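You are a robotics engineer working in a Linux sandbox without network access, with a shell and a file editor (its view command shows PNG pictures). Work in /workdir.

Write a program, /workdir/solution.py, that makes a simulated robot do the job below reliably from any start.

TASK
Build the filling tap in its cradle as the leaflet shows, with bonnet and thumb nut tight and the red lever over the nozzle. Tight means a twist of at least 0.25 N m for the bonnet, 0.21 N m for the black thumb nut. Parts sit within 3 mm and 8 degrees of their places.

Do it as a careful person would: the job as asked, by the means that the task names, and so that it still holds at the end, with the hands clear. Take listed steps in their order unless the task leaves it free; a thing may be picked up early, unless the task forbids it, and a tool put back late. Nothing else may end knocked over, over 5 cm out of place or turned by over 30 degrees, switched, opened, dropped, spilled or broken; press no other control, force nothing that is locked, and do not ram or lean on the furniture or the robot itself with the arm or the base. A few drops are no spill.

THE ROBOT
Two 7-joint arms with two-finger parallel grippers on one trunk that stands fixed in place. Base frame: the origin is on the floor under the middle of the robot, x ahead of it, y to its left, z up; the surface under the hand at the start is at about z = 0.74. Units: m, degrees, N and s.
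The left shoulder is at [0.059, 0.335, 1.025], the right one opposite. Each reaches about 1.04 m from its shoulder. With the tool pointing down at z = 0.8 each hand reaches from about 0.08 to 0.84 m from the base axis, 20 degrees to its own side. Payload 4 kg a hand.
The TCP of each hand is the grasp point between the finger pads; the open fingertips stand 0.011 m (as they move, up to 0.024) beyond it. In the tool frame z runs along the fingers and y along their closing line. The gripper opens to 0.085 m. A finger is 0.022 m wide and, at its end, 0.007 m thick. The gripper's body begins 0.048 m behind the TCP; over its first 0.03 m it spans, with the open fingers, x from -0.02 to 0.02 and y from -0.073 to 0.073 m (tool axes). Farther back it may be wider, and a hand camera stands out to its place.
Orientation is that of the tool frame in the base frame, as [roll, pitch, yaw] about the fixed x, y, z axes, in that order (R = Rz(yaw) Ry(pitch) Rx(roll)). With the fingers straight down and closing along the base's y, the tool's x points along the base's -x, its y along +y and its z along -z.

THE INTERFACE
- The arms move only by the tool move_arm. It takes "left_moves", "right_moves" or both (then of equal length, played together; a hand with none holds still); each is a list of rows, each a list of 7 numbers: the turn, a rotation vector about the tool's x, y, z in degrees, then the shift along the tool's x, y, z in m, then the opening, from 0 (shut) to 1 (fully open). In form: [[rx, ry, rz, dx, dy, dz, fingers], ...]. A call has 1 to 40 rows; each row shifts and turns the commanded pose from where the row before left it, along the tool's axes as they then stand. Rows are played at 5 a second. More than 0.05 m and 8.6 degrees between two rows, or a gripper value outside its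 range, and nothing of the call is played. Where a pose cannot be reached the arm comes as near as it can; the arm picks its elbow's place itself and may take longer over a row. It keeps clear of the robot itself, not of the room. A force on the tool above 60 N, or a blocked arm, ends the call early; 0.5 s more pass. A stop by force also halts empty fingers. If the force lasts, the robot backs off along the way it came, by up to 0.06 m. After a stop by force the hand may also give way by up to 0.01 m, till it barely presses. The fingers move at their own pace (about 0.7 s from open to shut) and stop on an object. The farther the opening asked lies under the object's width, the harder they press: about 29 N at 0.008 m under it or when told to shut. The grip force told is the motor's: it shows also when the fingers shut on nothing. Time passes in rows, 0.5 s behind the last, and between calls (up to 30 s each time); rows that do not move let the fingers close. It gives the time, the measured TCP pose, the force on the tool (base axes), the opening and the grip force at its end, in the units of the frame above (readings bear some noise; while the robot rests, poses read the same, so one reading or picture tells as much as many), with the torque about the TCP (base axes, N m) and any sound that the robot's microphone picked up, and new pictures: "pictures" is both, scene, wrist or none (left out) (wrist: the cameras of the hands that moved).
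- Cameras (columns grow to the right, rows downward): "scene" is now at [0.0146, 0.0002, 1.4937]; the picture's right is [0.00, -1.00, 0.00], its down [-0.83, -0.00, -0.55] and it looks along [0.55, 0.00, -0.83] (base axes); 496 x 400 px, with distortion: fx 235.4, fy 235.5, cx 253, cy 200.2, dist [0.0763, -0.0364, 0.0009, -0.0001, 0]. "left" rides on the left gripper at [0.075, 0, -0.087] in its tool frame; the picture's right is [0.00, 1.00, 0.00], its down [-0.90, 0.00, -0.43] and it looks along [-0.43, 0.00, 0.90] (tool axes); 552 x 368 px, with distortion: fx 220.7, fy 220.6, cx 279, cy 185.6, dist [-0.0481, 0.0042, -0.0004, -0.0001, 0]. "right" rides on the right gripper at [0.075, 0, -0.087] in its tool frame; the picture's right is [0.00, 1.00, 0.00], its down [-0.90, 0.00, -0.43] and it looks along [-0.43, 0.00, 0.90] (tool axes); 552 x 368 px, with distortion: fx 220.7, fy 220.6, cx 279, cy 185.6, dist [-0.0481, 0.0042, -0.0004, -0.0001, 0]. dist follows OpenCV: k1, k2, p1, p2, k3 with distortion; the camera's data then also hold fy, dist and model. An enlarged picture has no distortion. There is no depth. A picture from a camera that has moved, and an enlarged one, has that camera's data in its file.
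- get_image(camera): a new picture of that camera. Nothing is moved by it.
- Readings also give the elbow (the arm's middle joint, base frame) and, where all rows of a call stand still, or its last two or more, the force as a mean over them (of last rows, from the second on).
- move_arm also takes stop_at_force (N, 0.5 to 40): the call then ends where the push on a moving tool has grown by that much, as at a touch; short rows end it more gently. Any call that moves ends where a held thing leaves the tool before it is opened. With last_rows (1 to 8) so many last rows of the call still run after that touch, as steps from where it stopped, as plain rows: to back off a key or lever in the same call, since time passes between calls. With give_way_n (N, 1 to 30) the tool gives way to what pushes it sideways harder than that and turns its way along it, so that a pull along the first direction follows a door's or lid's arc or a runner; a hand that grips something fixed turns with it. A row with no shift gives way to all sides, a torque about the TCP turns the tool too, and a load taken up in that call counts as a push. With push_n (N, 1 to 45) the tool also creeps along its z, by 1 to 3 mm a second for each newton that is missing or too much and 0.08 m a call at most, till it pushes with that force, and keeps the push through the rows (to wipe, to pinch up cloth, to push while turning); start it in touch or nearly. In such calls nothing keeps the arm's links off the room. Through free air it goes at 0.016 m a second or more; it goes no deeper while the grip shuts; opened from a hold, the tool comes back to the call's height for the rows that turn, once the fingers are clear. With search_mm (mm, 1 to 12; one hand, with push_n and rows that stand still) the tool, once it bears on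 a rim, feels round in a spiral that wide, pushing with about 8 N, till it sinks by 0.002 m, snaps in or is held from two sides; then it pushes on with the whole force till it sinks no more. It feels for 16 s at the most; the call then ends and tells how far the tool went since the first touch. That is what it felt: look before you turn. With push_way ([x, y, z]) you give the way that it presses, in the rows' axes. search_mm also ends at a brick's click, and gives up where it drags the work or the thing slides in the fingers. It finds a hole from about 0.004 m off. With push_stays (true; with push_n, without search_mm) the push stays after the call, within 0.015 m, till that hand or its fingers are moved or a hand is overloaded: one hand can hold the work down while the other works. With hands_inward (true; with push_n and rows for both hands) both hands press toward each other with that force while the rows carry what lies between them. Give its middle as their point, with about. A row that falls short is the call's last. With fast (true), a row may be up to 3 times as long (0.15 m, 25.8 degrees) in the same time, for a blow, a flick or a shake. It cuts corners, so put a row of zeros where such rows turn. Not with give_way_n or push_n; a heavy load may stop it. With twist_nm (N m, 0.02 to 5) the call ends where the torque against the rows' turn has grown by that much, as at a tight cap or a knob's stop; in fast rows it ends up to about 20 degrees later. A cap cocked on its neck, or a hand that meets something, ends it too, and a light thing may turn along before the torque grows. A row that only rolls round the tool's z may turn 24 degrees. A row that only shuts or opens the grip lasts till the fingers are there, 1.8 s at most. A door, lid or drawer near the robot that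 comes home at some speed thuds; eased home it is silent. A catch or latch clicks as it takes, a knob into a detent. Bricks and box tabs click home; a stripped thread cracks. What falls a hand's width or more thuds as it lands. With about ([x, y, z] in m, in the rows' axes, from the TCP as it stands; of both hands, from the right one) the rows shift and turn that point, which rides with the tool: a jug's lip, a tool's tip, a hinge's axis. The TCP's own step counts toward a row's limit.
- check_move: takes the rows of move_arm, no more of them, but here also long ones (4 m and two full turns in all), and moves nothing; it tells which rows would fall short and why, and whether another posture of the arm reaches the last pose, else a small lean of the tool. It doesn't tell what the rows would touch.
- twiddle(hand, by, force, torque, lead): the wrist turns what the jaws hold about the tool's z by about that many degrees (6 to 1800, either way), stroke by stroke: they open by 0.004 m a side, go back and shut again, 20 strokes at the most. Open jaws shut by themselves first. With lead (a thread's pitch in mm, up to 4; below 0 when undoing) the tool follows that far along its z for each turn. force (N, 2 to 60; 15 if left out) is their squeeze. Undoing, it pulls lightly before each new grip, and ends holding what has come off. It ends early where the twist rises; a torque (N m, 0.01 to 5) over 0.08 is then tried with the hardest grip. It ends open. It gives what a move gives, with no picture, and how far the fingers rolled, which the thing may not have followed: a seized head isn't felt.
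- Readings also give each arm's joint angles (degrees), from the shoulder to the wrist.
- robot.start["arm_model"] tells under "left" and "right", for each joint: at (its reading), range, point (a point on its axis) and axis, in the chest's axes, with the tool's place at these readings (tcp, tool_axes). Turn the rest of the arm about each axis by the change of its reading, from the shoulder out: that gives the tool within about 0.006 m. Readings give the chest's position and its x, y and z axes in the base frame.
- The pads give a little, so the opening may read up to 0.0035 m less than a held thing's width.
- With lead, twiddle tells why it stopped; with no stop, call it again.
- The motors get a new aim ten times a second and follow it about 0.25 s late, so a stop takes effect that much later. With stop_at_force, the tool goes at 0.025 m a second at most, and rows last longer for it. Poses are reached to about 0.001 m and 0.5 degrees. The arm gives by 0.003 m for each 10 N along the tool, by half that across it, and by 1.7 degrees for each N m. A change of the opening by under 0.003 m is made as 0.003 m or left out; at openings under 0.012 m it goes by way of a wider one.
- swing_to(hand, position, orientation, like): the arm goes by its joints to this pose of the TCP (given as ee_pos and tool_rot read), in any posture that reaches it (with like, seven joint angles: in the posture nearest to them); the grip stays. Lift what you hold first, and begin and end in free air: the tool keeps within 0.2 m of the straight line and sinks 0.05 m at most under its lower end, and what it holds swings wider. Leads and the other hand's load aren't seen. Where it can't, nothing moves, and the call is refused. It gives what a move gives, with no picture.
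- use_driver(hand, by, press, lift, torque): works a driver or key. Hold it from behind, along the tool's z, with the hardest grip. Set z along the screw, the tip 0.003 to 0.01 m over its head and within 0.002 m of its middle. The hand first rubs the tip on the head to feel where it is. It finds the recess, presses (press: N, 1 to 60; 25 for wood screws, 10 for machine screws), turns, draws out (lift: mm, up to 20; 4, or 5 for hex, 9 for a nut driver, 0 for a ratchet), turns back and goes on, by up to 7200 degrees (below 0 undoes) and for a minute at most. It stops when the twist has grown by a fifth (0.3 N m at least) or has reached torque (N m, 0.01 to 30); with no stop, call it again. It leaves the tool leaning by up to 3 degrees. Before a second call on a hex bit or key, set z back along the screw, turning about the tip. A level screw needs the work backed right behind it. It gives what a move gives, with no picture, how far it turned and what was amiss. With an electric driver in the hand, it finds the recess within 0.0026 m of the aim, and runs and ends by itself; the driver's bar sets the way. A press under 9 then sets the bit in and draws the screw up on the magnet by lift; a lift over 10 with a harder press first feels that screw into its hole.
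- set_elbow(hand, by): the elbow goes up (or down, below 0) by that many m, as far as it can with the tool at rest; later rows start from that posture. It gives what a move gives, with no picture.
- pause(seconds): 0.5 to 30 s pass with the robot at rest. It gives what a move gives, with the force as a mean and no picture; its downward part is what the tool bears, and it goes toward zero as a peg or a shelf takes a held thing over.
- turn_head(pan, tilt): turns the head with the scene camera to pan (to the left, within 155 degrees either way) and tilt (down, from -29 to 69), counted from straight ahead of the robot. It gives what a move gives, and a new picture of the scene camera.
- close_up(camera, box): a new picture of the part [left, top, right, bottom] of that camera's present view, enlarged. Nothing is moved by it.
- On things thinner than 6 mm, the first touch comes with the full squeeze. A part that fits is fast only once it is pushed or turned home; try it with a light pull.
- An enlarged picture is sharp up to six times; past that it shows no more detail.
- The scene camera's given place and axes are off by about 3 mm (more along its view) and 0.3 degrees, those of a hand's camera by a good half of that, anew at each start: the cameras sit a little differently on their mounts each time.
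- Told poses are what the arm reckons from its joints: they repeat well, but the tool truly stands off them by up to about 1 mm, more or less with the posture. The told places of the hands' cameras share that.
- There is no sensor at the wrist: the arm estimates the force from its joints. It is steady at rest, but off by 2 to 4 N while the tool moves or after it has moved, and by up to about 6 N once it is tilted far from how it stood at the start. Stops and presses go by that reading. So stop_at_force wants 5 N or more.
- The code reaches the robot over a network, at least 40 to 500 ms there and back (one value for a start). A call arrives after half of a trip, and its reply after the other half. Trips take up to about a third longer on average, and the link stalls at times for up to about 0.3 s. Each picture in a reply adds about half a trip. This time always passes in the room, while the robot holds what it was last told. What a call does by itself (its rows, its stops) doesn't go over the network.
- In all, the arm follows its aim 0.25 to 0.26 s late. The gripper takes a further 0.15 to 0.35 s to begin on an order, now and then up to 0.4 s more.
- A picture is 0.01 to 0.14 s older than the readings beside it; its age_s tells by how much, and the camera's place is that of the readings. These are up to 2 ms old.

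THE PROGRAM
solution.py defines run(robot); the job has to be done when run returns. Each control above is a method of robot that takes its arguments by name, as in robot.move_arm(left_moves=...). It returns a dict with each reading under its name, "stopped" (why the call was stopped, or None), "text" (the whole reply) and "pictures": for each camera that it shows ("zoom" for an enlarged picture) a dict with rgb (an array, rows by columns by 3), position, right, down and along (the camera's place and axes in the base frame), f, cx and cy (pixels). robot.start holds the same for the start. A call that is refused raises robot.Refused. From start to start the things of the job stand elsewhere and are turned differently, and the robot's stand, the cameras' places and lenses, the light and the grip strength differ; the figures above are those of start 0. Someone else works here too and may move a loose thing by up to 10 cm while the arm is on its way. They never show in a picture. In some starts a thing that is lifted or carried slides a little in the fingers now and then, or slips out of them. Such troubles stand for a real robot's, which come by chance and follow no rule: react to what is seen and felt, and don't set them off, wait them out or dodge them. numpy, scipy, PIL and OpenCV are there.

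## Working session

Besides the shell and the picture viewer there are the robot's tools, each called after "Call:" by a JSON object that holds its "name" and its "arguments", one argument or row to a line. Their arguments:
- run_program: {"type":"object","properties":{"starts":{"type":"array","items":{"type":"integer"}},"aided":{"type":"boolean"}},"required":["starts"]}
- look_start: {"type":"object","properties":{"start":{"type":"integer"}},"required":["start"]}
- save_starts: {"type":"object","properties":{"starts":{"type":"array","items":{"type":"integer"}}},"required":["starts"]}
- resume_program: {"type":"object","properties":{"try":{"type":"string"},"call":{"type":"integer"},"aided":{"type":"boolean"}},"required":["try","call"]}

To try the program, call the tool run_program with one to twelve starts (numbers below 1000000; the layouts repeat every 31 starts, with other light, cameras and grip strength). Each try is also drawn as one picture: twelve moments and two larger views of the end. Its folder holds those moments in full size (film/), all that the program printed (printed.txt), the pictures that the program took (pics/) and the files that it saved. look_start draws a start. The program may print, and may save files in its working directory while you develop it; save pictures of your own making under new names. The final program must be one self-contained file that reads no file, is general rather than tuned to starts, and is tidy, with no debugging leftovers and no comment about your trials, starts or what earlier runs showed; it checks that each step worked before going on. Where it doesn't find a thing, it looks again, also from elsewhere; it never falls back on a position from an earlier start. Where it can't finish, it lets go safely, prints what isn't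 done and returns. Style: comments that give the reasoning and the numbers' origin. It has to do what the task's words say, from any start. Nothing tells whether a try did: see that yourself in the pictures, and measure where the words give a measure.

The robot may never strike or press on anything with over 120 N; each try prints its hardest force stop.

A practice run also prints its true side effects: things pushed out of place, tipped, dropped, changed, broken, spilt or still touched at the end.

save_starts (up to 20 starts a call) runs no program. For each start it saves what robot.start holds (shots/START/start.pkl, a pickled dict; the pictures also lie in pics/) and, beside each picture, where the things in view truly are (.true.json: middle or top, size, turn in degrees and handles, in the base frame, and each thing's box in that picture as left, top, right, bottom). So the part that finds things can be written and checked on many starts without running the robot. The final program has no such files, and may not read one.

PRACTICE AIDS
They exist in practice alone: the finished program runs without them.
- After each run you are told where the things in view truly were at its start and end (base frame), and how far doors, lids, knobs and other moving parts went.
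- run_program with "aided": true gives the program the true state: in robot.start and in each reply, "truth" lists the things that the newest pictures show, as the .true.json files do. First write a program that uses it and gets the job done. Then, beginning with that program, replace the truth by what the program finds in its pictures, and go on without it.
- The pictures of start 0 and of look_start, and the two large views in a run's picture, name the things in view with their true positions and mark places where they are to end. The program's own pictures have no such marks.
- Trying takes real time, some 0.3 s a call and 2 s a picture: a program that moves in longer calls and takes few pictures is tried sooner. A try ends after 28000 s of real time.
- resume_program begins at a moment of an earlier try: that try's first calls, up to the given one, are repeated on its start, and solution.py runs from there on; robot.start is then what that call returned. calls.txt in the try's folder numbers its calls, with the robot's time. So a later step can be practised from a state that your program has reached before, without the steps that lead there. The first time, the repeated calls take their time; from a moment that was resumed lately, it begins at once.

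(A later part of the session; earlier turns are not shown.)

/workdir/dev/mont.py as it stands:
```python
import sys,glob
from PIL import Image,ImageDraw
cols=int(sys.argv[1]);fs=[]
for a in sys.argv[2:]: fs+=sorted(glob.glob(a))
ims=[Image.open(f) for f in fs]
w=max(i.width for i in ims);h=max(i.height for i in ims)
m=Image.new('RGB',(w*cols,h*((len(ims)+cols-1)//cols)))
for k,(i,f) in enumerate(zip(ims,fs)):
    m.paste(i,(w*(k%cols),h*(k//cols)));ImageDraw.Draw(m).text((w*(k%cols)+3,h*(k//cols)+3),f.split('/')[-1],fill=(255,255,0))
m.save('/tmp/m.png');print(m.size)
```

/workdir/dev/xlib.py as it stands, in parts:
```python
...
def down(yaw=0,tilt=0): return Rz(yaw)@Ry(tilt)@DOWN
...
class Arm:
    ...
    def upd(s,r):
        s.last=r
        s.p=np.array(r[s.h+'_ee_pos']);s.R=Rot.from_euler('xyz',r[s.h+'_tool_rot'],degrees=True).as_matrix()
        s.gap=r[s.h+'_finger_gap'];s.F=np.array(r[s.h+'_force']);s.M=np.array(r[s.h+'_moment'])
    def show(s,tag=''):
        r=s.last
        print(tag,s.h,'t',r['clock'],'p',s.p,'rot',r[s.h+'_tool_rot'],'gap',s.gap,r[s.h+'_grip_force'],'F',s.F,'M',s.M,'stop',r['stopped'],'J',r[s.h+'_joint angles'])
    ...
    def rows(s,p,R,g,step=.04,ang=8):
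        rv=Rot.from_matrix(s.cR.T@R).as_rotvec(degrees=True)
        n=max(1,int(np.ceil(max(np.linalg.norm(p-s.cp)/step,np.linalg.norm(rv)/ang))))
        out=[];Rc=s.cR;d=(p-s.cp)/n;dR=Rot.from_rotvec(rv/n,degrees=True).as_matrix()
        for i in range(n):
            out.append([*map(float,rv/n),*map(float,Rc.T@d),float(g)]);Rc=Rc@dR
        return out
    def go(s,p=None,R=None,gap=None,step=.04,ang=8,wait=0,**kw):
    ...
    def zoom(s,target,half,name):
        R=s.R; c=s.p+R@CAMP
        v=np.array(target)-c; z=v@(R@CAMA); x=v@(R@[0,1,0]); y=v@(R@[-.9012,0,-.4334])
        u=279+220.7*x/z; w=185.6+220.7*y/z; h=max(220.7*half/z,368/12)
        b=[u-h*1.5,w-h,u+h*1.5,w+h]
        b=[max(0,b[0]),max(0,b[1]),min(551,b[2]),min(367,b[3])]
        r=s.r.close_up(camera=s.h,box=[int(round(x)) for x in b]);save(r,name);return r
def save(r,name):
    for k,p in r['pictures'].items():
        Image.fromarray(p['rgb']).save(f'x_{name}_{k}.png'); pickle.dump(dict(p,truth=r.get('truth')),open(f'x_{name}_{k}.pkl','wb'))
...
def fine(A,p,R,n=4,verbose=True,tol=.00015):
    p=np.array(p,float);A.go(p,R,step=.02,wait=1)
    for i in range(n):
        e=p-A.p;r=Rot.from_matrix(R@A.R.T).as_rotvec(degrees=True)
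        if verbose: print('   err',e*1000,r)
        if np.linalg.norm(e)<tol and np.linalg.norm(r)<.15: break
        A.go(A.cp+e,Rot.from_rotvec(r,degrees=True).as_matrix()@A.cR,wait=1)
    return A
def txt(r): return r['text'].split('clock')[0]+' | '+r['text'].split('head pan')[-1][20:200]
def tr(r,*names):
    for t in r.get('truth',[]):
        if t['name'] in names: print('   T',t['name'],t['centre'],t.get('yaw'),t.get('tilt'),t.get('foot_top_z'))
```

```bash
cd /workdir; d=$(ls -d runs/*start0|tail -1); cat $d/printed.txt | sed 's/ J \[.*//' | head -50;  python3 dev/mont.py 3 "$d/x_s*.png"
```

```text
swing [-16.9098   2.3313   0.     107.3295  -0.0207  70.313  106.9729] 1.8227700676934374e-06
swung left t 3.3 p [0.3596 0.4197 1.0304] rot [179.9, 0.2, -90.0] gap 0.0853 0.1 F [ 0.4 -0.9  1.6] M [ 0.01  0.15 -0.08] stop None
 [0.0741, 0.341, 1.4451]
swing [ 37.7736  49.837    0.      46.9066  -0.0168  83.2159 -37.7986] 4.995727920894932e-05
swung right t 13.0 p [0.5596 0.0603 0.9494] rot [-179.9, 0.3, -0.1] gap 0.0853 0.1 F [-1.  -1.  -0.8] M [ 0.01 -0.22  0.1 ] stop None
 [0.3192, -0.137, 1.295]
   err [-0.7  0.8 -0.8] [0.2    0.3    0.0005]
   err [-0.8 -0.3  0.2] [0.2    0.3    0.0005]
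   err [ 0.2 -0.3 -0.1] [-0.3    -0.2     0.0005]
   err [ 0.1  0.7 -0.1] [ 0.2    -0.2    -0.0003]
  (resync) 
touch right t 24.9 p [0.5759 0.0602 0.7685] rot [-179.9, -0.1, 0.0] gap 0.0605 0.4 F [-2.1  0.4  1. ] M [-0.27 -0.3   0.06] stop stopped in row 16 (right hand): the force on the tool changed by as much as was asked; the commanded pose now lies on the row's line, as far along as the tool got
 | stopped in row 16 (right hand): the force on the tool changed by as much as was asked; the commanded pose now lies on the row's line, as far along as the tool got
pause right t 26.1 p [0.5759 0.0602 0.7685] rot [-179.9, -0.1, 0.0] gap 0.0605 0.0 F [-2.5  0.   0.7] M [-0.25 -0.32  0.06] stop None
up right t 27.4 p [0.5759 0.0603 0.7685] rot [-179.9, -0.1, 0.0] gap 0.0605 0.1 F [-2.3  0.1  0.7] M [-0.26 -0.29  0.05] stop None
up right t 28.8 p [0.5757 0.0603 0.7698] rot [-179.9, -0.1, 0.0] gap 0.0605 0.2 F [-1.7 -0.6  0.4] M [-0.09 -0.21  0.01] stop None
up right t 30.1 p [0.5757 0.0603 0.7697] rot [-179.9, -0.1, 0.0] gap 0.0605 0.0 F [-1.6 -0.6  0.2] M [-0.1  -0.21  0.01] stop None
   err [-0.4 -0.4  0.2] [-0.1     0.1    -0.0001]
   err [-0.5 -0.4 -0.2] [-0.1     0.1    -0.0001]
   err [ 0.6  0.6 -0.1] [0.4    0.1    0.0003]
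   err [-0.3 -0.1  0.2] [-0.1    -0.4     0.0003]
  (resync) 
touch right t 40.5 p [0.5746 0.0602 0.7738] rot [-179.9, 0.0, 0.0] gap 0.0204 0.1 F [-2.1 -0.2  1. ] M [-0.2  -0.16  0.17] stop stopped in row 11 (right hand): the force on the tool changed by as much as was asked; the commanded pose now lies on the row's line, as far along as the tool got
 | stopped in row 11 (right hand): the force on the tool changed by as much as was asked; the commanded pose now lies on the row's line, as far along as the tool got
pause right t 41.7 p [0.5746 0.0603 0.7738] rot [-179.9, -0.1, 0.0] gap 0.0204 0.0 F [-2.2 -0.3  0.2] M [-0.2  -0.15  0.17] stop None
up right t 43.0 p [0.5746 0.0603 0.7738] rot [-179.9, -0.1, 0.0] gap 0.0204 0.2 F [-2.  -0.3  0.4] M [-0.19 -0.13  0.16] stop None
up right t 44.4 p [0.5747 0.0602 0.775 ] rot [-179.9, -0.1, 0.0] gap 0.0204 0.2 F [-1.4 -0.7  0.5] M [-0.06 -0.13  0.06] stop None
up right t 45.7 p [0.5746 0.0602 0.7749] rot [-179.9, -0.1, 0.0] gap 0.0204 0.0 F [-1.3 -0.8  0.7] M [-0.04 -0.11  0.07] stop None
   err [0.2 0.  0.5] [-0.1     0.1    -0.0001]
   err [ 0.2 -0.3 -1. ] [-0.1     0.1    -0.0001]
   err [0.  0.5 0.6] [0.4    0.1    0.0003]
   err [ 0.  -0.2 -0.5] [-0.1     0.1    -0.0001]
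grip right t 55.2 p [0.5673 0.1197 0.7977] rot [-179.8, 0.4, 0.0] gap 0.0053 27.5 F [-0.9 -0.5  1.1] M [-0.09 -0.09  0.01] stop None
   T seat ring [0.567, 0.175, 0.766] -90.0 3 [0.749, 0.783]
   T seat ring [0.567, 0.119, 0.766] -90.0 4 [0.749, 0.783]
lift right t 56.8 p [0.5669 0.1193 0.8705] rot [179.8, -0.1, 0.0] gap 0.0053 27.9 F [-0.9 -0.7  0.7] M [-0.12 -0.08  0.01] stop None
   err [ 0.2  0.3 -0.8] [ 0.0997  0.3001 -0.0997]
   err [0.1 0.6 0.6] [ 0.1003 -0.2999 -0.1003]
   err [-0.7 -0.5 -0.8] [ 0.0997  0.3001 -0.0997]
   err [ 0.6 -0.2  0.2] [-0.3     0.0005  0.2   ]
   T seat ring [0.567, 0.175, 0.766] -90.0 3 [0.749, 0.783]
   T seat ring [0.661, -0.052, 0.821] -90.0 3 [0.805, 0.838]
down right t 67.5 p [ 0.6617 -0.0514  0.8322] rot [179.7, 0.1, -0.2] gap 0.0053 27.0 F [-1.   0.   0.7] M [-0.21 -0.09  0.06] stop None
 | 
   T seat ring [0.567, 0.175, 0.766] -90.0 3 [0.749, 0.783]
   T seat ring [0.661, -0.052, 0.801] -90.0 3 [0.784, 0.817]
open right t 69.7 p [ 0.6619 -0.0513  0.8321] rot [179.8, -0.3, 0.2] gap 0.0141 0.1 F [-0.2 -0.5 -0.5] M [-0.1   0.04 -0.01] stop None
 | 
   T seat ring [0.567, 0.175, 0.766] -90.0 3 [0.749, 0.783]
   T seat ring [0.662, -0.051, 0.777] -91.0 5 [0.759, 0.794]
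(1656, 744)
```

View /tmp/m.png

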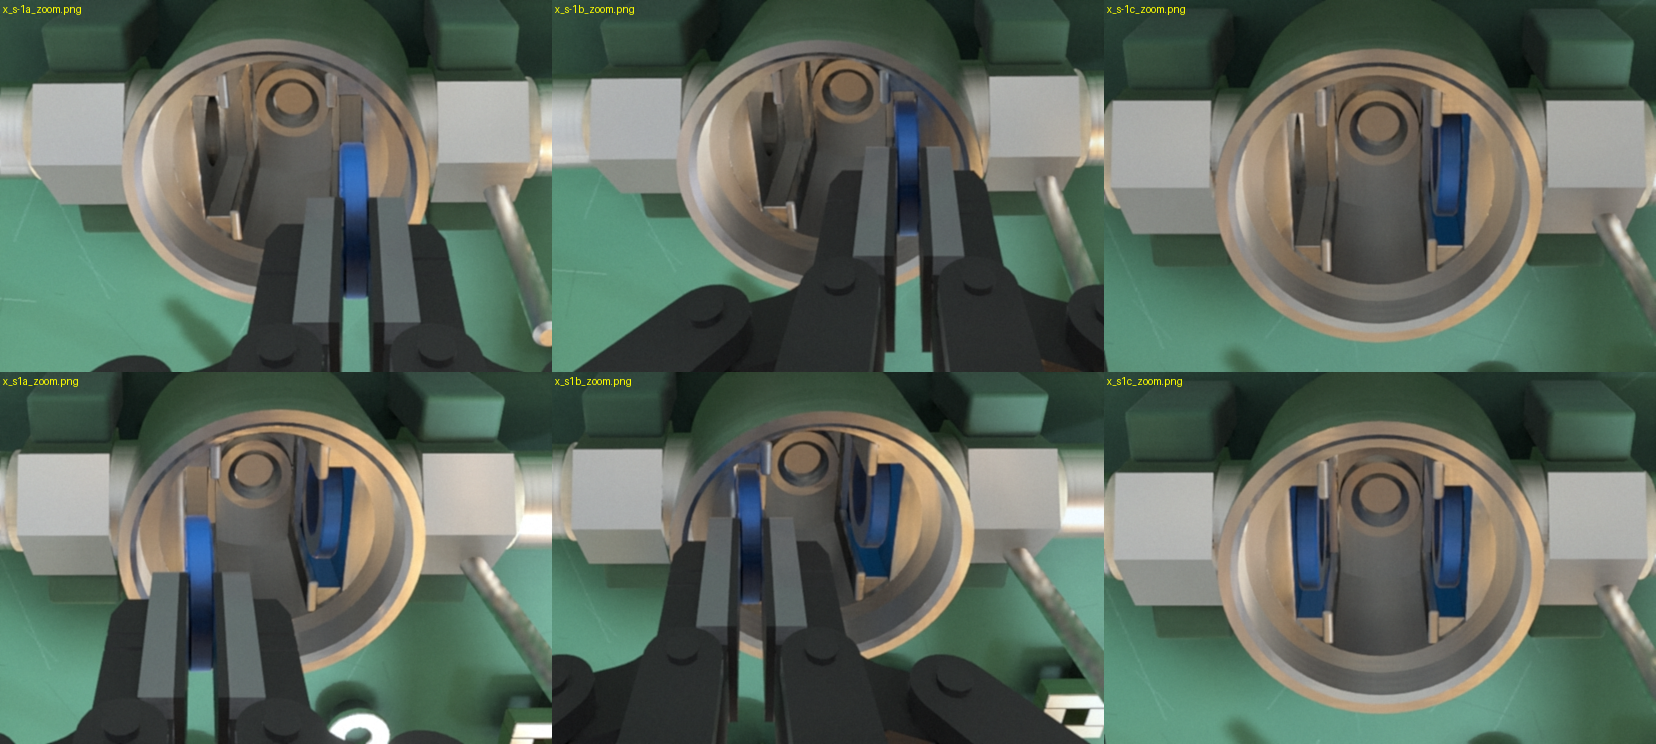

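```bash
cd /workdir
cat >> dev/xlib.py <<'EOF'
def tip(g): return .0102+np.sqrt(.05705**2-(g/2-.005)**2)-.043
def H(h): return down(h-180)
EOF
cat > dev/e5.py <<'EOF'
def run(robot):
    A=Arm(robot,'right');s=robot.start;KR=None
    C=np.array([.6614,-.0347]);B=.75
    S=np.array([.5243,-.0239])
    A.go([.6,.05,.90],gap=.04)
    A.go([*S,.90],H(26))
    A.go([S[0]-.11*np.cos(np.radians(26)),S[1]-.11*np.sin(np.radians(26)),.90],H(26),gap=.085,wait=3)
    save(robot.get_image(camera='right'),'a0')
    A.go([S[0]+.11*np.cos(np.radians(26)),S[1]+.11*np.sin(np.radians(26)),.90],H(26),gap=.085,wait=3)
    A.zoom([*S,.79],.05,'a1')
    A.go([*S,.90],H(26),gap=.035)
    fine(A,[*S,B+.062+tip(.012)],H(26),n=1)
    r=A.go(gap=0,wait=1);A.show('grip')
    A.go([*S,.91],step=.02);A.show('lift')
    r=A.zoom([*S,.86],.04,'a2');tr(r,'ball stem')
    A.go([*C,.91],H(90))
    fine(A,[*C,B+.062+tip(.012)+.05],H(90),n=2)
    r=A.zoom([*C,.82],.04,'a3');tr(r,'ball stem')
    r=A.go([*C,B+.062+tip(.012)],step=.003,stop_at_force=8);A.show('down');print(txt(r))
    r=A.zoom([*C,.80],.04,'a4');tr(r,'ball stem','seat ring')
    r=A.go(gap=.03,wait=2)
    A.go([*C,.90]);A.go(gap=.085,wait=2)
    r=A.zoom([*C,.82],.05,'a5');tr(r,'ball stem','seat ring')
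    G=np.array([.736,.155])
    r=robot.check_move(right_moves=A.rows(np.array([.68,.12,.9]),H(45),1,step=1,ang=360));print(r['text'])
EOF
cat dev/xlib.py dev/e5.py > solution.py
```

```text
(no output)
```

Call:
{"name": "resume_program", "arguments": {
  "try": "007_start0",
  "call": 69,
  "aided": true
}}

```text
start 0: the program ran to its end; ended at 139 s after 24 calls; force stops 0; side effects: none; picture: runs/008_start0/film.png
truly, at the start (base frame, m): seat ring middle [0.567, 0.175, 0.766], turned -90.0 degrees; seat ring middle [0.567, 0.12, 0.766], turned -90.0 degrees; ball stem middle [0.524, -0.024, 0.8], turned -154.0 degrees; bonnet gasket middle [0.736, 0.155, 0.76], turned -90.0 degrees; stem packing middle [0.513, 0.053, 0.755], turned 12.0 degrees; gland collar middle [0.623, 0.099, 0.753], turned -84.0 degrees; lever washer middle [0.561, -0.075, 0.759], turned -90.0 degrees; red lever middle [0.561, -0.193, 0.762], turned -90.0 degrees; bonnet middle [0.679, -0.244, 0.762], turned -115.0 degrees; black thumb nut middle [0.736, -0.079, 0.756], turned 124.0 degrees; valve casting middle [0.661, -0.051, 0.796], turned -90.0 degrees; green work board middle [0.651, -0.05, 0.761], turned -90.0 degrees
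truly, at the end (base frame, m): seat ring middle [0.661, -0.018, 0.777], turned -90.0 degrees; seat ring middle [0.662, -0.052, 0.777], turned -90.0 degrees; ball stem middle [0.661, -0.035, 0.805], turned -89.0 degrees; bonnet gasket middle [0.736, 0.155, 0.76], turned -90.0 degrees; stem packing middle [0.513, 0.053, 0.755], turned 12.0 degrees; gland collar middle [0.623, 0.099, 0.753], turned -84.0 degrees; lever washer middle [0.561, -0.075, 0.759], turned -90.0 degrees; red lever middle [0.561, -0.193, 0.762], turned -90.0 degrees; bonnet middle [0.679, -0.244, 0.762], turned -115.0 degrees; black thumb nut middle [0.736, -0.079, 0.756], turned 124.0 degrees; valve casting middle [0.661, -0.051, 0.796], turned -90.0 degrees; green work board middle [0.651, -0.05, 0.761], turned -90.0 degrees; tap leaflet middle [0.922, -0.078, 0.873], turned -93.0 degrees
   err [0.     0.4    0.5412] [-0.2236  0.0022 -0.0002]
grip right t 119.7 p [ 0.5246 -0.0232  0.8363] rot [-179.8, -0.1, 26.0] gap 0.012 28.8 F [-0.9 -1.   0.2] M [ 0.1  -0.12 -0.07] stop None J [30.2, 45.1, -5.4, 79.4, 4.5, 55.6, -10.6]
lift right t 121.2 p [ 0.5248 -0.0244  0.91  ] rot [-179.8, -0.1, 25.9] gap 0.012 27.9 F [-0.7  0.6 -1.7] M [-0.27  0.01 -0.08] stop None J [29.9, 40.0, -5.9, 74.3, 3.9, 65.8, -10.1]
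   T ball stem [0.524, -0.025, 0.874] -154.0 0 [0.823, 0.924]
   err [-0.2     0.3     0.4412] [-0.3001 -0.0997  0.0997]
   err [-0.2     0.1    -0.0588] [ 0.1999 -0.1002  0.1002]
   T ball stem [0.662, -0.037, 0.85] -90.0 0 [0.8, 0.901]
  (resync) 
down right t 132.5 p [ 0.6614 -0.0344  0.8413] rot [179.9, -0.1, 90.2] gap 0.012 28.4 F [-2.2  0.4  1. ] M [-0.07 -0.11  0.04] stop stopped in row 17 (right hand): the force on the tool changed by as much as was asked; the commanded pose now lies on the row's line, as far along as the tool got J [20.4, 61.7, -17.8, 44.1, 16.2, 75.8, 57.2]
 | stopped in row 17 (right hand): the force on the tool changed by as much as was asked; the commanded pose now lies on the row's line, as far along as the tool got
   T seat ring [0.661, -0.018, 0.777] -90.0 3 [0.76, 0.794]
   T seat ring [0.662, -0.052, 0.777] -90.0 6 [0.759, 0.794]
   T ball stem [0.662, -0.036, 0.806] -89.0 1 [0.755, 0.856]
   T seat ring [0.661, -0.018, 0.777] -90.0 3 [0.76, 0.794]
   T seat ring [0.662, -0.052, 0.777] -90.0 6 [0.759, 0.794]
   T ball stem [0.661, -0.035, 0.805] -89.0 0 [0.755, 0.856]
right hand would fall short: row 1 (row 1: joint 4 at its end (1 is at the shoulder); short by 0.079 m and 23.0 degrees; no clear posture reaches the last pose from here; it does with the tool turned by [21.0, -21.0, 0.0] degrees about the base axes)
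```

```bash
cd /workdir; d=$(ls -d runs/*start0|tail -1); echo $d; tail -3 $d/calls.txt;  python3 dev/mont.py 3 "$d/x_a*.png"
```

```text
runs/008_start0
91 138.1 s move_arm
92 138.3 s close_up
93 138.7 s check_move
(1656, 744)
```

View /tmp/m.png

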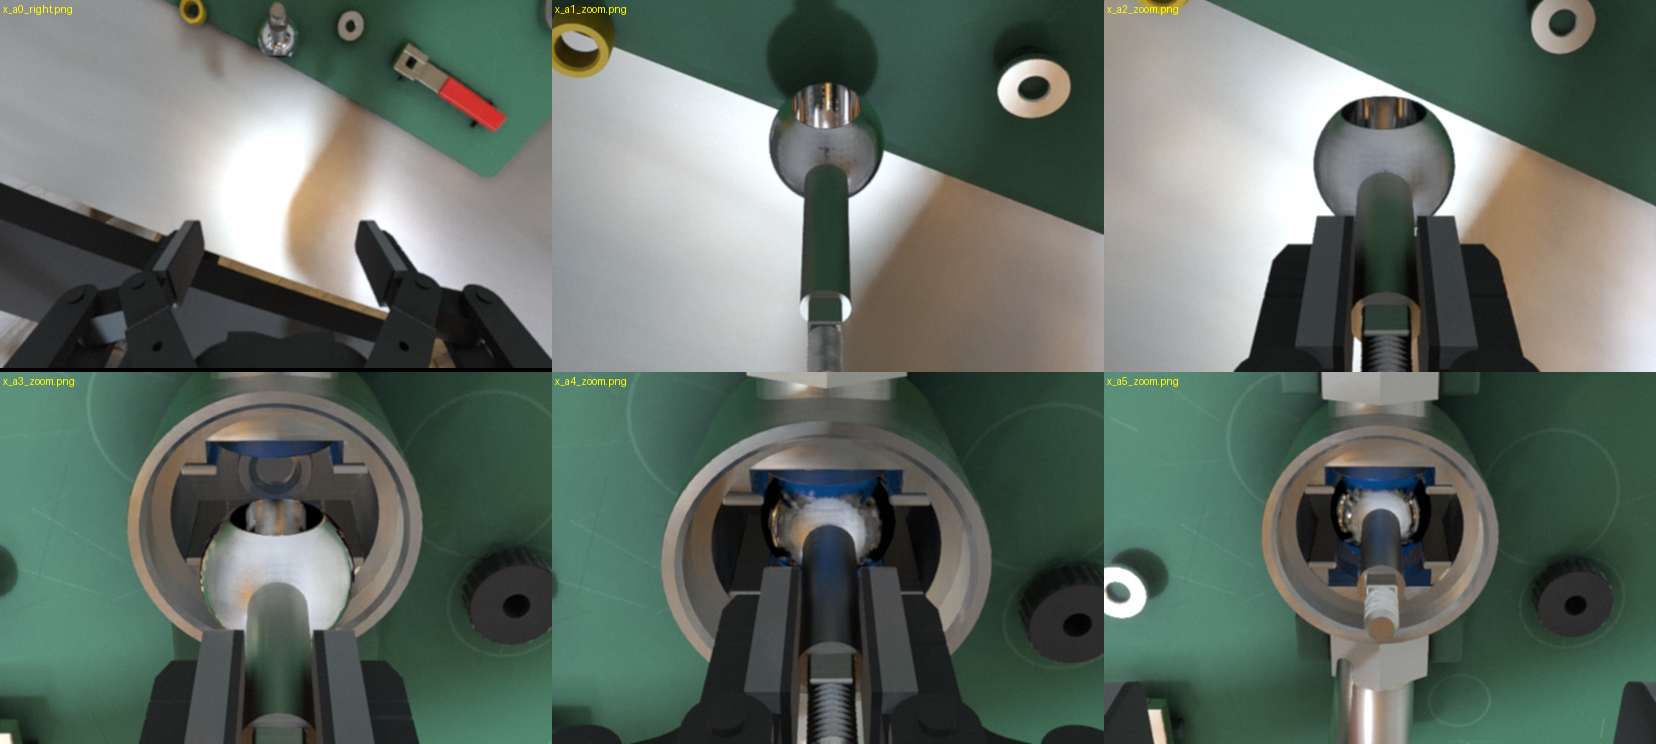

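```bash
cd /workdir; cat > dev/e6.py <<'EOF'
def run(robot):
    A=Arm(robot,'right');L=Arm(robot,'left');s=robot.start
    C=np.array([.6614,-.0347]);B=.75
    A.go([.6,-.25,.92],H(0))
    G=np.array([.736,.155])
    L.go([.6,.25,.92],H(0),gap=.075)
    L.go([*G,.85],H(0))
    fine(L,[*G,B+.009+tip(.06)],H(0),n=1)
    r=L.zoom([*G,.76],.045,'a0');tr(r,'bonnet gasket')
    r=L.go(gap=.056,wait=3);L.show('grip')
    L.go([*G,.85],step=.02);L.show('lift')
    r=L.zoom([*G,.835],.045,'a1');tr(r,'bonnet gasket')
    L.go([.70,.1,.885],H(0))
    fine(L,[*C,.885],H(0),n=1)
    r=L.go([*C,B+.05+tip(.06)],step=.004,stop_at_force=6);L.show('down');print(txt(r))
    r=L.zoom([*C,.81],.05,'a2');tr(r,'bonnet gasket','ball stem')
    L.go(gap=.07,wait=2);L.go([*C,.89])
    r=L.zoom([*C,.81],.05,'a3');tr(r,'bonnet gasket','ball stem')
    L.go([.6,.2,.92]);L.go([.42,.35,1.0])
    N=np.array([.6796,-.2436])
    A.go([*N,.85],H(5),gap=.065)
    fine(A,[*N,B+.010+tip(.045)],H(5),n=1)
    r=A.go(gap=0,wait=1);A.show('grip')
    A.go([*N,.895],step=.02);A.show('lift')
    r=A.zoom([*N,.885],.045,'a4');tr(r,'bonnet')
    fine(A,[*C,.895],H(65),n=2)
    r=A.zoom([*C,.87],.045,'a5');tr(r,'bonnet')
    r=A.go([*C,B+.055+tip(.045)],step=.003,stop_at_force=7);A.show('down');print(txt(r))
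    r=A.zoom([*C,.82],.05,'a6');tr(r,'bonnet','ball stem','bonnet gasket')
    r=robot.twiddle(hand='right',by=180,force=20,torque=.4,lead=2);A.upd(r);A.show('tw');print(r['text'])
    r=A.zoom([*C,.82],.05,'a7');tr(r,'bonnet','ball stem','bonnet gasket')
EOF
cat dev/xlib.py dev/e6.py > solution.py
```

```text
(no output)
```

Call:
{"name": "resume_program", "arguments": {
  "try": "008_start0",
  "call": 92,
  "aided": true
}}

```text
start 0: the program ran to its end; ended at 200 s after 33 calls; force stops 0; side effects: none; picture: runs/009_start0/film.png
truly, at the start (base frame, m): seat ring middle [0.567, 0.175, 0.766], turned -90.0 degrees; seat ring middle [0.567, 0.12, 0.766], turned -90.0 degrees; ball stem middle [0.524, -0.024, 0.8], turned -154.0 degrees; bonnet gasket middle [0.736, 0.155, 0.76], turned -90.0 degrees; stem packing middle [0.513, 0.053, 0.755], turned 12.0 degrees; gland collar middle [0.623, 0.099, 0.753], turned -84.0 degrees; lever washer middle [0.561, -0.075, 0.759], turned -90.0 degrees; red lever middle [0.561, -0.193, 0.762], turned -90.0 degrees; bonnet middle [0.679, -0.244, 0.762], turned -115.0 degrees; black thumb nut middle [0.736, -0.079, 0.756], turned 124.0 degrees; valve casting middle [0.661, -0.051, 0.796], turned -90.0 degrees; green work board middle [0.651, -0.05, 0.761], turned -90.0 degrees
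truly, at the end (base frame, m): ball stem middle [0.662, -0.035, 0.805], turned -89.0 degrees; bonnet gasket middle [0.735, 0.155, 0.76], turned -90.0 degrees; stem packing middle [0.513, 0.053, 0.755], turned 12.0 degrees; gland collar middle [0.623, 0.099, 0.753], turned -84.0 degrees; lever washer middle [0.561, -0.075, 0.759], turned -90.0 degrees; red lever middle [0.561, -0.193, 0.762], turned -90.0 degrees; bonnet middle [0.661, -0.035, 0.817], turned 125.0 degrees; black thumb nut middle [0.736, -0.079, 0.756], turned 124.0 degrees; valve casting middle [0.661, -0.051, 0.796], turned -90.0 degrees; green work board middle [0.651, -0.05, 0.761], turned -90.0 degrees; tap leaflet middle [0.922, -0.078, 0.873], turned -93.0 degrees
 0.1    0.3997] [-0.0167  0.1993  0.4   ]
grip right t 177.1 p [ 0.6794 -0.2436  0.7819] rot [-180.0, 0.2, 5.1] gap 0.0508 28.9 F [-1.  -0.1  1.4] M [-0.11 -0.12 -0.02] stop None J [7.7, 57.6, -0.4, 62.7, 0.3, 59.9, -2.8]
lift right t 179.0 p [ 0.6791 -0.2438  0.8949] rot [-180.0, 0.3, 5.2] gap 0.0508 28.9 F [-1.  -1.  -1.9] M [-0.04 -0.03  0.04] stop None J [7.6, 50.5, -0.4, 55.7, 0.3, 74.0, -2.8]
   T bonnet [0.679, -0.244, 0.875] -115.0 0 [0.862, 0.887]
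   err [-0.5  0.1  0.1] [-0.0529  0.3567  0.5005]
   err [0.5 0.2 0.1] [ 0.0484 -0.1329  0.0001]
   T bonnet [0.661, -0.036, 0.876] -56.0 0 [0.863, 0.888]
  (resync) 
down right t 190.4 p [ 0.6611 -0.0338  0.8379] rot [-180.0, -0.2, 65.1] gap 0.0508 28.6 F [-1.8 -1.1 -1.5] M [ 0.08 -0.15  0.04] stop stopped in row 22 (right hand): the force on the tool changed by as much as was asked; the commanded pose now lies on the row's line, as far along as the tool got J [22.3, 61.2, -11.5, 44.7, 10.4, 74.7, 34.4]
 | stopped in row 22 (right hand): the force on the tool changed by as much as was asked; the commanded pose now lies on the row's line, as far along as the tool got
   T ball stem [0.662, -0.035, 0.805] -89.0 0 [0.755, 0.856]
   T bonnet gasket [0.735, 0.155, 0.76] -90.0 0 [0.758, 0.762]
   T bonnet [0.661, -0.035, 0.818] -56.0 0 [0.806, 0.831]
tw right t 200.0 p [ 0.661  -0.0344  0.8366] rot [179.9, 0.0, -114.8] gap 0.0645 0.1 F [-0.9 -1.1  0. ] M [0.1  0.07 0.02] stop None J [33.5, 61.5, 22.6, 45.3, -20.4, 76.2, -132.0]
clock: 200.0
left_ee_pos: [0.421, 0.3518, 0.9987]
left_tool_rot: [179.9, 0.1, 0.2]
left_force: [2.8, -2.0, 0.8]
left_mean force: [2.84, -2.06, 0.76]
left_moment: [0.28, 0.41, -0.05]
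left_finger_gap: 0.0703
left_grip_force: 0.0
left_joint angles: [2.5, 10.3, 7.5, 104.3, -1.6, 65.6, 5.3]
left_elbow: [0.1358, 0.332, 1.4389]
right_ee_pos: [0.661, -0.0344, 0.8366]
right_tool_rot: [179.9, 0.0, -114.8]
right_force: [-0.9, -1.1, 0.0]
right_mean force: [-0.83, -0.87, -0.49]
right_moment: [0.1, 0.07, 0.02]
right_finger_gap: 0.0645
right_grip_force: 0.1
right_joint angles: [33.5, 61.5, 22.6, 45.3, -20.4, 76.2, -132.0]
right_elbow: [0.372, -0.1301, 1.224]
chest position: [-0.0001, 0.0001, 1.0247]
chest axes: [[1.0, 0.0, 0.0], [0.0, 1.0, 0.0], [0.0, 0.0, 1.0]]
head pan, tilt: [0.2, 56.4]
fingers rolled: 180.0
strokes: 2
   T ball stem [0.662, -0.035, 0.805] -89.0 0 [0.755, 0.856]
   T bonnet gasket [0.735, 0.155, 0.76] -90.0 0 [0.758, 0.762]
   T bonnet [0.661, -0.035, 0.817] 125.0 0 [0.805, 0.83]
```

```bash
cd /workdir; d=$(ls -d runs/*start0|tail -1); echo $d; tail -3 $d/calls.txt; head -32 $d/printed.txt | sed 's/ J \[.*//' | cut -c1-250; python3 dev/mont.py 3 "$d/x_a*.png"
```

```text
runs/009_start0
123 190.6 s close_up
124 200.0 s twiddle
125 200.2 s close_up
   err [ 0.6     0.6    -0.1194] [-0.0001  0.1    -0.1   ]
   T bonnet gasket [0.736, 0.155, 0.76] -90.0 0 [0.758, 0.762]
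grip left t 151.7 p [0.7364 0.1544 0.7776] rot [-180.0, -0.1, -0.4] gap 0.0571 0.9 F [-0.2 -2.   0.3] M [ 0.13 -0.02 -0.11] stop None
lift left t 153.2 p [0.7352 0.1546 0.8503] rot [-180.0, -0.1, -0.3] gap 0.0565 0.1 F [ 1.4 -0.7  1. ] M [-0.04  0.18 -0.17] stop None
   T bonnet gasket [0.735, 0.155, 0.76] -90.0 0 [0.758, 0.762]
   err [ 0.3  0.9 -0.6] [-0.1     0.0002  0.2   ]
  (resync) 
down left t 162.5 p [ 0.6611 -0.0347  0.8269] rot [180.0, 0.0, 0.3] gap 0.0565 0.4 F [-0.6 -1.2  3.2] M [ 0.03  0.15 -0.02] stop stopped in row 17 (left hand): the force on the tool changed by as much as was asked; the commanded pose now lies on the 
 | stopped in row 17 (left hand): the force on the tool changed by as much as was asked; the commanded pose now lies on the row's line, as far along as the tool got
   T ball stem [0.661, -0.035, 0.805] -89.0 0 [0.755, 0.856]
   T bonnet gasket [0.735, 0.155, 0.76] -90.0 0 [0.758, 0.762]
   T ball stem [0.661, -0.035, 0.805] -89.0 0 [0.755, 0.856]
   T bonnet gasket [0.735, 0.155, 0.76] -90.0 0 [0.758, 0.762]
   err [0.     0.1    0.3997] [-0.0167  0.1993  0.4   ]
grip right t 177.1 p [ 0.6794 -0.2436  0.7819] rot [-180.0, 0.2, 5.1] gap 0.0508 28.9 F [-1.  -0.1  1.4] M [-0.11 -0.12 -0.02] stop None
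lift right t 179.0 p [ 0.6791 -0.2438  0.8949] rot [-180.0, 0.3, 5.2] gap 0.0508 28.9 F [-1.  -1.  -1.9] M [-0.04 -0.03  0.04] stop None
   T bonnet [0.679, -0.244, 0.875] -115.0 0 [0.862, 0.887]
   err [-0.5  0.1  0.1] [-0.0529  0.3567  0.5005]
   err [0.5 0.2 0.1] [ 0.0484 -0.1329  0.0001]
   T bonnet [0.661, -0.036, 0.876] -56.0 0 [0.863, 0.888]
  (resync) 
down right t 190.4 p [ 0.6611 -0.0338  0.8379] rot [-180.0, -0.2, 65.1] gap 0.0508 28.6 F [-1.8 -1.1 -1.5] M [ 0.08 -0.15  0.04] stop stopped in row 22 (right hand): the force on the tool changed by as much as was asked; the commanded pose now lies o
 | stopped in row 22 (right hand): the force on the tool changed by as much as was asked; the commanded pose now lies on the row's line, as far along as the tool got
   T ball stem [0.662, -0.035, 0.805] -89.0 0 [0.755, 0.856]
   T bonnet gasket [0.735, 0.155, 0.76] -90.0 0 [0.758, 0.762]
   T bonnet [0.661, -0.035, 0.818] -56.0 0 [0.806, 0.831]
tw right t 200.0 p [ 0.661  -0.0344  0.8366] rot [179.9, 0.0, -114.8] gap 0.0645 0.1 F [-0.9 -1.1  0. ] M [0.1  0.07 0.02] stop None
clock: 200.0
left_ee_pos: [0.421, 0.3518, 0.9987]
left_tool_rot: [179.9, 0.1, 0.2]
left_force: [2.8, -2.0, 0.8]
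left_mean force: [2.84, -2.06, 0.76]
(1656, 1116)
```

View /tmp/m.png

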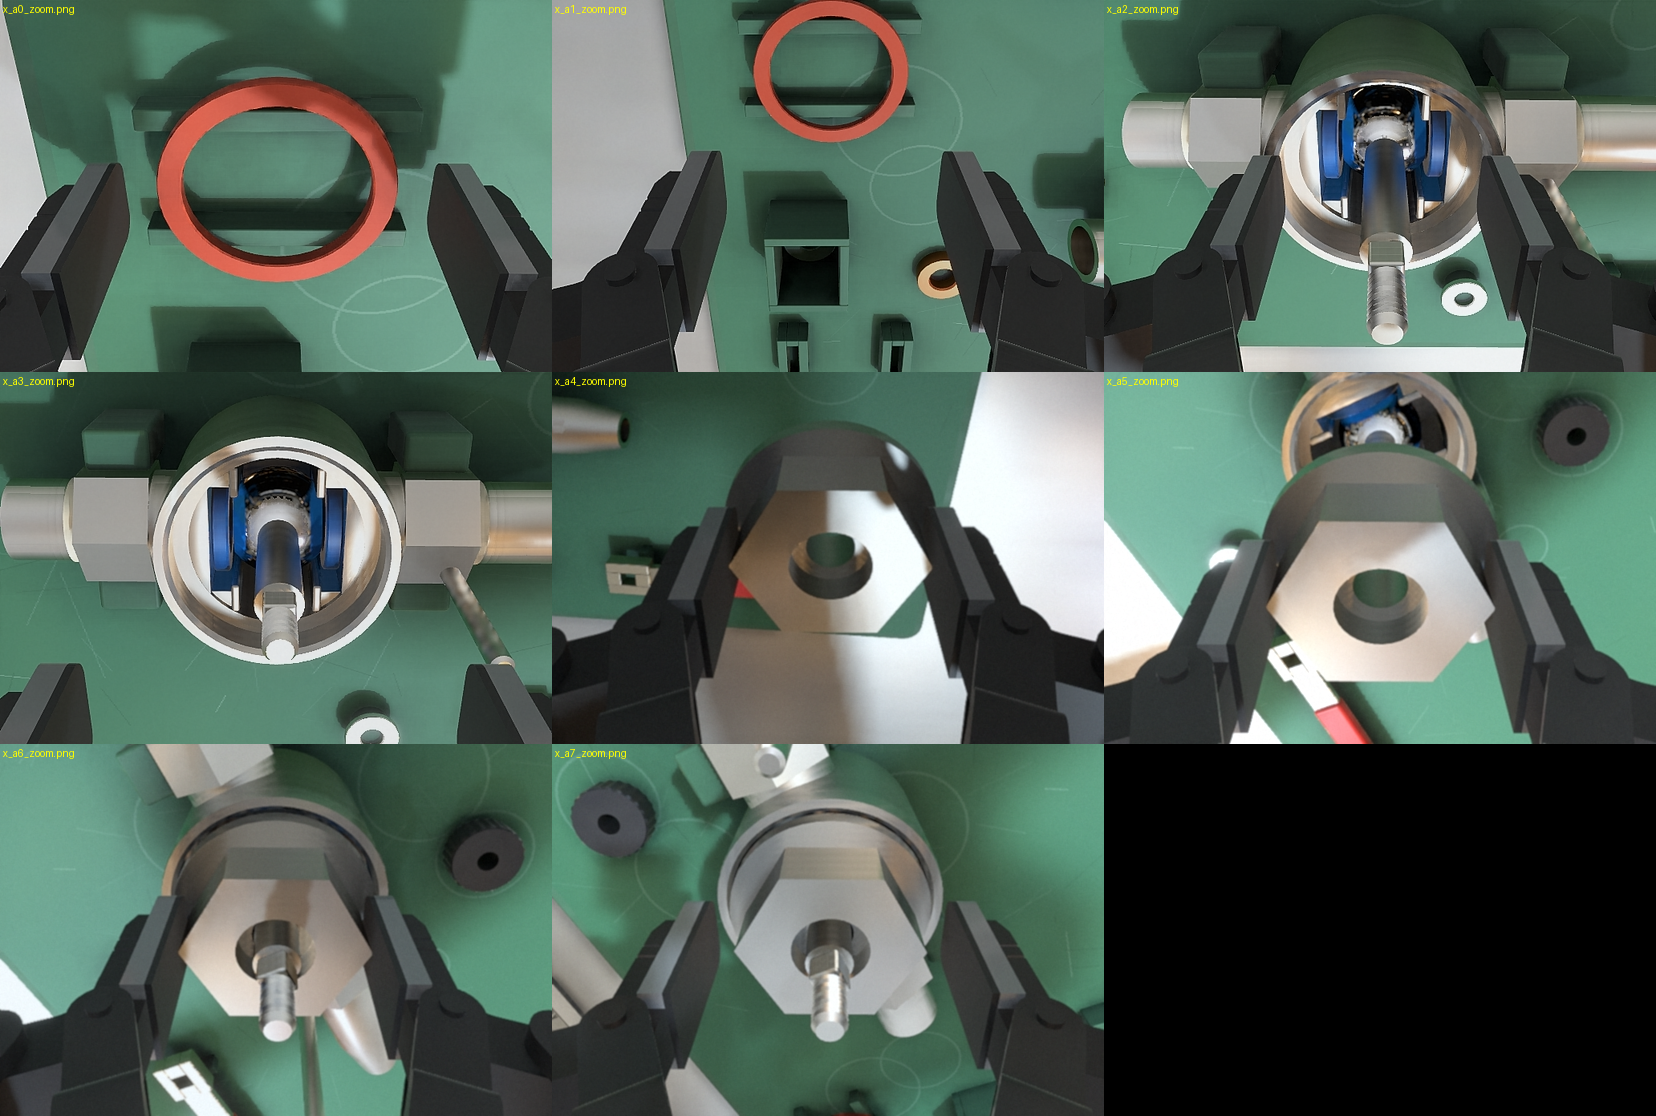

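```bash
cd /workdir; cat > dev/e7.py <<'EOF'
def run(robot):
    A=Arm(robot,'right');L=Arm(robot,'left');s=robot.start
    C=np.array([.6614,-.0347]);B=.75
    A.go([.6,-.25,.92],H(0))
    G=np.array([.736,.155])
    L.go([.6,.25,.92],H(0),gap=.075)
    L.go([*G,.85],H(0))
    fine(L,[*G,B+.008+tip(.06)],H(0),n=1)
    for k,g in enumerate((.06,.057,.054,.051,.048)):
        r=L.go(gap=g,wait=4);L.show('grip')
        r=L.zoom([*G,.76],.045,f'a{k}');tr(r,'bonnet gasket')
    L.go(gap=.075,wait=3)
    r=L.zoom([*G,.76],.045,f'a5');tr(r,'bonnet gasket')
    r=L.go(gap=.053,wait=4);L.show('grip')
    L.go([*G,.85],step=.02);L.show('lift')
    r=L.zoom([*G,.835],.045,'a6');tr(r,'bonnet gasket')
    L.go([.70,.1,.885],H(0))
    fine(L,[*C,.885],H(0),n=1)
    r=L.go([*C,B+.05+tip(.06)],step=.004,stop_at_force=6);L.show('down');print(txt(r))
    r=L.zoom([*C,.81],.05,'a7');tr(r,'bonnet gasket','ball stem')
    L.go(gap=.07,wait=2);L.go([*C,.89])
    r=L.zoom([*C,.81],.05,'a8');tr(r,'bonnet gasket','ball stem')
    L.go([.6,.2,.92]);L.go([.42,.35,1.0])
EOF
cat dev/xlib.py dev/e7.py > solution.py
```

```text
(no output)
```

Call:
{"name": "resume_program", "arguments": {
  "try": "008_start0",
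  "call": 92,
  "aided": true
}}

```text
start 0: the program ran to its end; ended at 185 s after 30 calls; force stops 0; side effects: none; picture: runs/010_start0/film.png
truly, at the start (base frame, m): seat ring middle [0.567, 0.175, 0.766], turned -90.0 degrees; seat ring middle [0.567, 0.12, 0.766], turned -90.0 degrees; ball stem middle [0.524, -0.024, 0.8], turned -154.0 degrees; bonnet gasket middle [0.736, 0.155, 0.76], turned -90.0 degrees; stem packing middle [0.513, 0.053, 0.755], turned 12.0 degrees; gland collar middle [0.623, 0.099, 0.753], turned -84.0 degrees; lever washer middle [0.561, -0.075, 0.759], turned -90.0 degrees; red lever middle [0.561, -0.193, 0.762], turned -90.0 degrees; bonnet middle [0.679, -0.244, 0.762], turned -115.0 degrees; black thumb nut middle [0.736, -0.079, 0.756], turned 124.0 degrees; valve casting middle [0.661, -0.051, 0.796], turned -90.0 degrees; green work board middle [0.651, -0.05, 0.761], turned -90.0 degrees
truly, at the end (base frame, m): seat ring middle [0.661, -0.018, 0.777], turned -90.0 degrees; seat ring middle [0.662, -0.052, 0.777], turned -90.0 degrees; ball stem middle [0.661, -0.035, 0.805], turned -89.0 degrees; bonnet gasket middle [0.737, 0.155, 0.76], turned -90.0 degrees; stem packing middle [0.513, 0.053, 0.755], turned 12.0 degrees; gland collar middle [0.623, 0.099, 0.753], turned -84.0 degrees; lever washer middle [0.561, -0.075, 0.759], turned -90.0 degrees; red lever middle [0.561, -0.193, 0.762], turned -90.0 degrees; bonnet middle [0.679, -0.244, 0.762], turned -115.0 degrees; black thumb nut middle [0.736, -0.079, 0.756], turned 124.0 degrees; valve casting middle [0.661, -0.051, 0.796], turned -90.0 degrees; green work board middle [0.651, -0.05, 0.761], turned -90.0 degrees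; tap leaflet middle [0.922, -0.078, 0.873], turned -93.0 degrees
2     0.6    -0.2194] [0. 0. 0.]
grip left t 151.5 p [0.736  0.1556 0.7768] rot [180.0, -0.1, 0.0] gap 0.0605 0.1 F [-0.1 -2.2  0.4] M [ 0.14 -0.05 -0.12] stop None J [15.9, 69.7, 5.9, 35.8, -5.7, 74.6, -12.4]
   T bonnet gasket [0.736, 0.156, 0.76] -90.0 0 [0.758, 0.762]
grip left t 153.6 p [0.736  0.1557 0.7768] rot [180.0, -0.1, 0.0] gap 0.058 0.8 F [-0.2 -2.1  0.5] M [ 0.16 -0.05 -0.11] stop None J [15.9, 69.7, 5.9, 35.8, -5.7, 74.6, -12.4]
   T bonnet gasket [0.736, 0.156, 0.76] -90.0 0 [0.758, 0.762]
grip left t 156.1 p [0.736  0.1557 0.7768] rot [180.0, 0.0, 0.0] gap 0.054 0.6 F [-0.1 -2.2  0.1] M [ 0.21  0.01 -0.13] stop None J [15.9, 69.7, 5.9, 35.8, -5.7, 74.6, -12.4]
   T bonnet gasket [0.736, 0.156, 0.76] -90.0 0 [0.758, 0.762]
grip left t 158.7 p [0.736  0.1557 0.7767] rot [180.0, 0.0, 0.0] gap 0.0521 1.1 F [-0.1 -2.1  0.1] M [ 0.17 -0.03 -0.11] stop None J [15.9, 69.7, 5.9, 35.8, -5.7, 74.6, -12.4]
   T bonnet gasket [0.736, 0.156, 0.76] -90.0 0 [0.758, 0.762]
grip left t 160.8 p [0.736  0.1556 0.7769] rot [180.0, -0.1, 0.0] gap 0.0477 0.8 F [-0.1 -2.1  0.6] M [ 0.16  0.01 -0.13] stop None J [15.9, 69.7, 5.9, 35.8, -5.7, 74.6, -12.3]
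   T bonnet gasket [0.736, 0.156, 0.76] -90.0 0 [0.758, 0.762]
   T bonnet gasket [0.736, 0.155, 0.76] -90.0 0 [0.758, 0.762]
grip left t 165.8 p [0.7361 0.1546 0.7769] rot [180.0, 0.0, 0.0] gap 0.0544 0.6 F [ 0.2 -2.1 -0.1] M [ 0.24  0.12 -0.09] stop None J [16.0, 69.8, 5.9, 35.7, -5.7, 74.7, -12.4]
lift left t 167.3 p [0.7358 0.1554 0.8499] rot [180.0, 0.0, 0.0] gap 0.0536 0.1 F [ 1.3 -2.1 -1.4] M [0.1  0.23 0.13] stop None J [15.7, 66.2, 6.0, 30.1, -5.5, 83.8, -12.8]
   T bonnet gasket [0.737, 0.155, 0.76] -90.0 0 [0.758, 0.762]
   err [-0.5  0.   0.3] [0. 0. 0.]
  (resync) 
down left t 176.7 p [ 0.6609 -0.0349  0.8274] rot [180.0, 0.0, 0.0] gap 0.0536 0.1 F [-0.3 -1.1  1.2] M [ 0.03  0.06 -0.09] stop stopped in row 17 (left hand): the force on the tool changed by as much as was asked; the commanded pose now lies on the row's line, as far along as the tool got J [32.5, 68.3, 5.9, 29.5, -5.6, 82.3, -29.5]
 | stopped in row 17 (left hand): the force on the tool changed by as much as was asked; the commanded pose now lies on the row's line, as far along as the tool got
   T ball stem [0.661, -0.035, 0.805] -89.0 0 [0.755, 0.856]
   T bonnet gasket [0.737, 0.155, 0.76] -90.0 0 [0.758, 0.762]
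   T ball stem [0.661, -0.035, 0.805] -89.0 0 [0.755, 0.856]
   T bonnet gasket [0.737, 0.155, 0.76] -90.0 0 [0.758, 0.762]
```

```bash
cd /workdir; d=$(ls -d runs/*start0|tail -1); echo $d; tail -1 $d/calls.txt; python3 dev/mont.py 3 "$d/x_a*.png"
```

```text
runs/010_start0
122 185.2 s move_arm
(1656, 1116)
```

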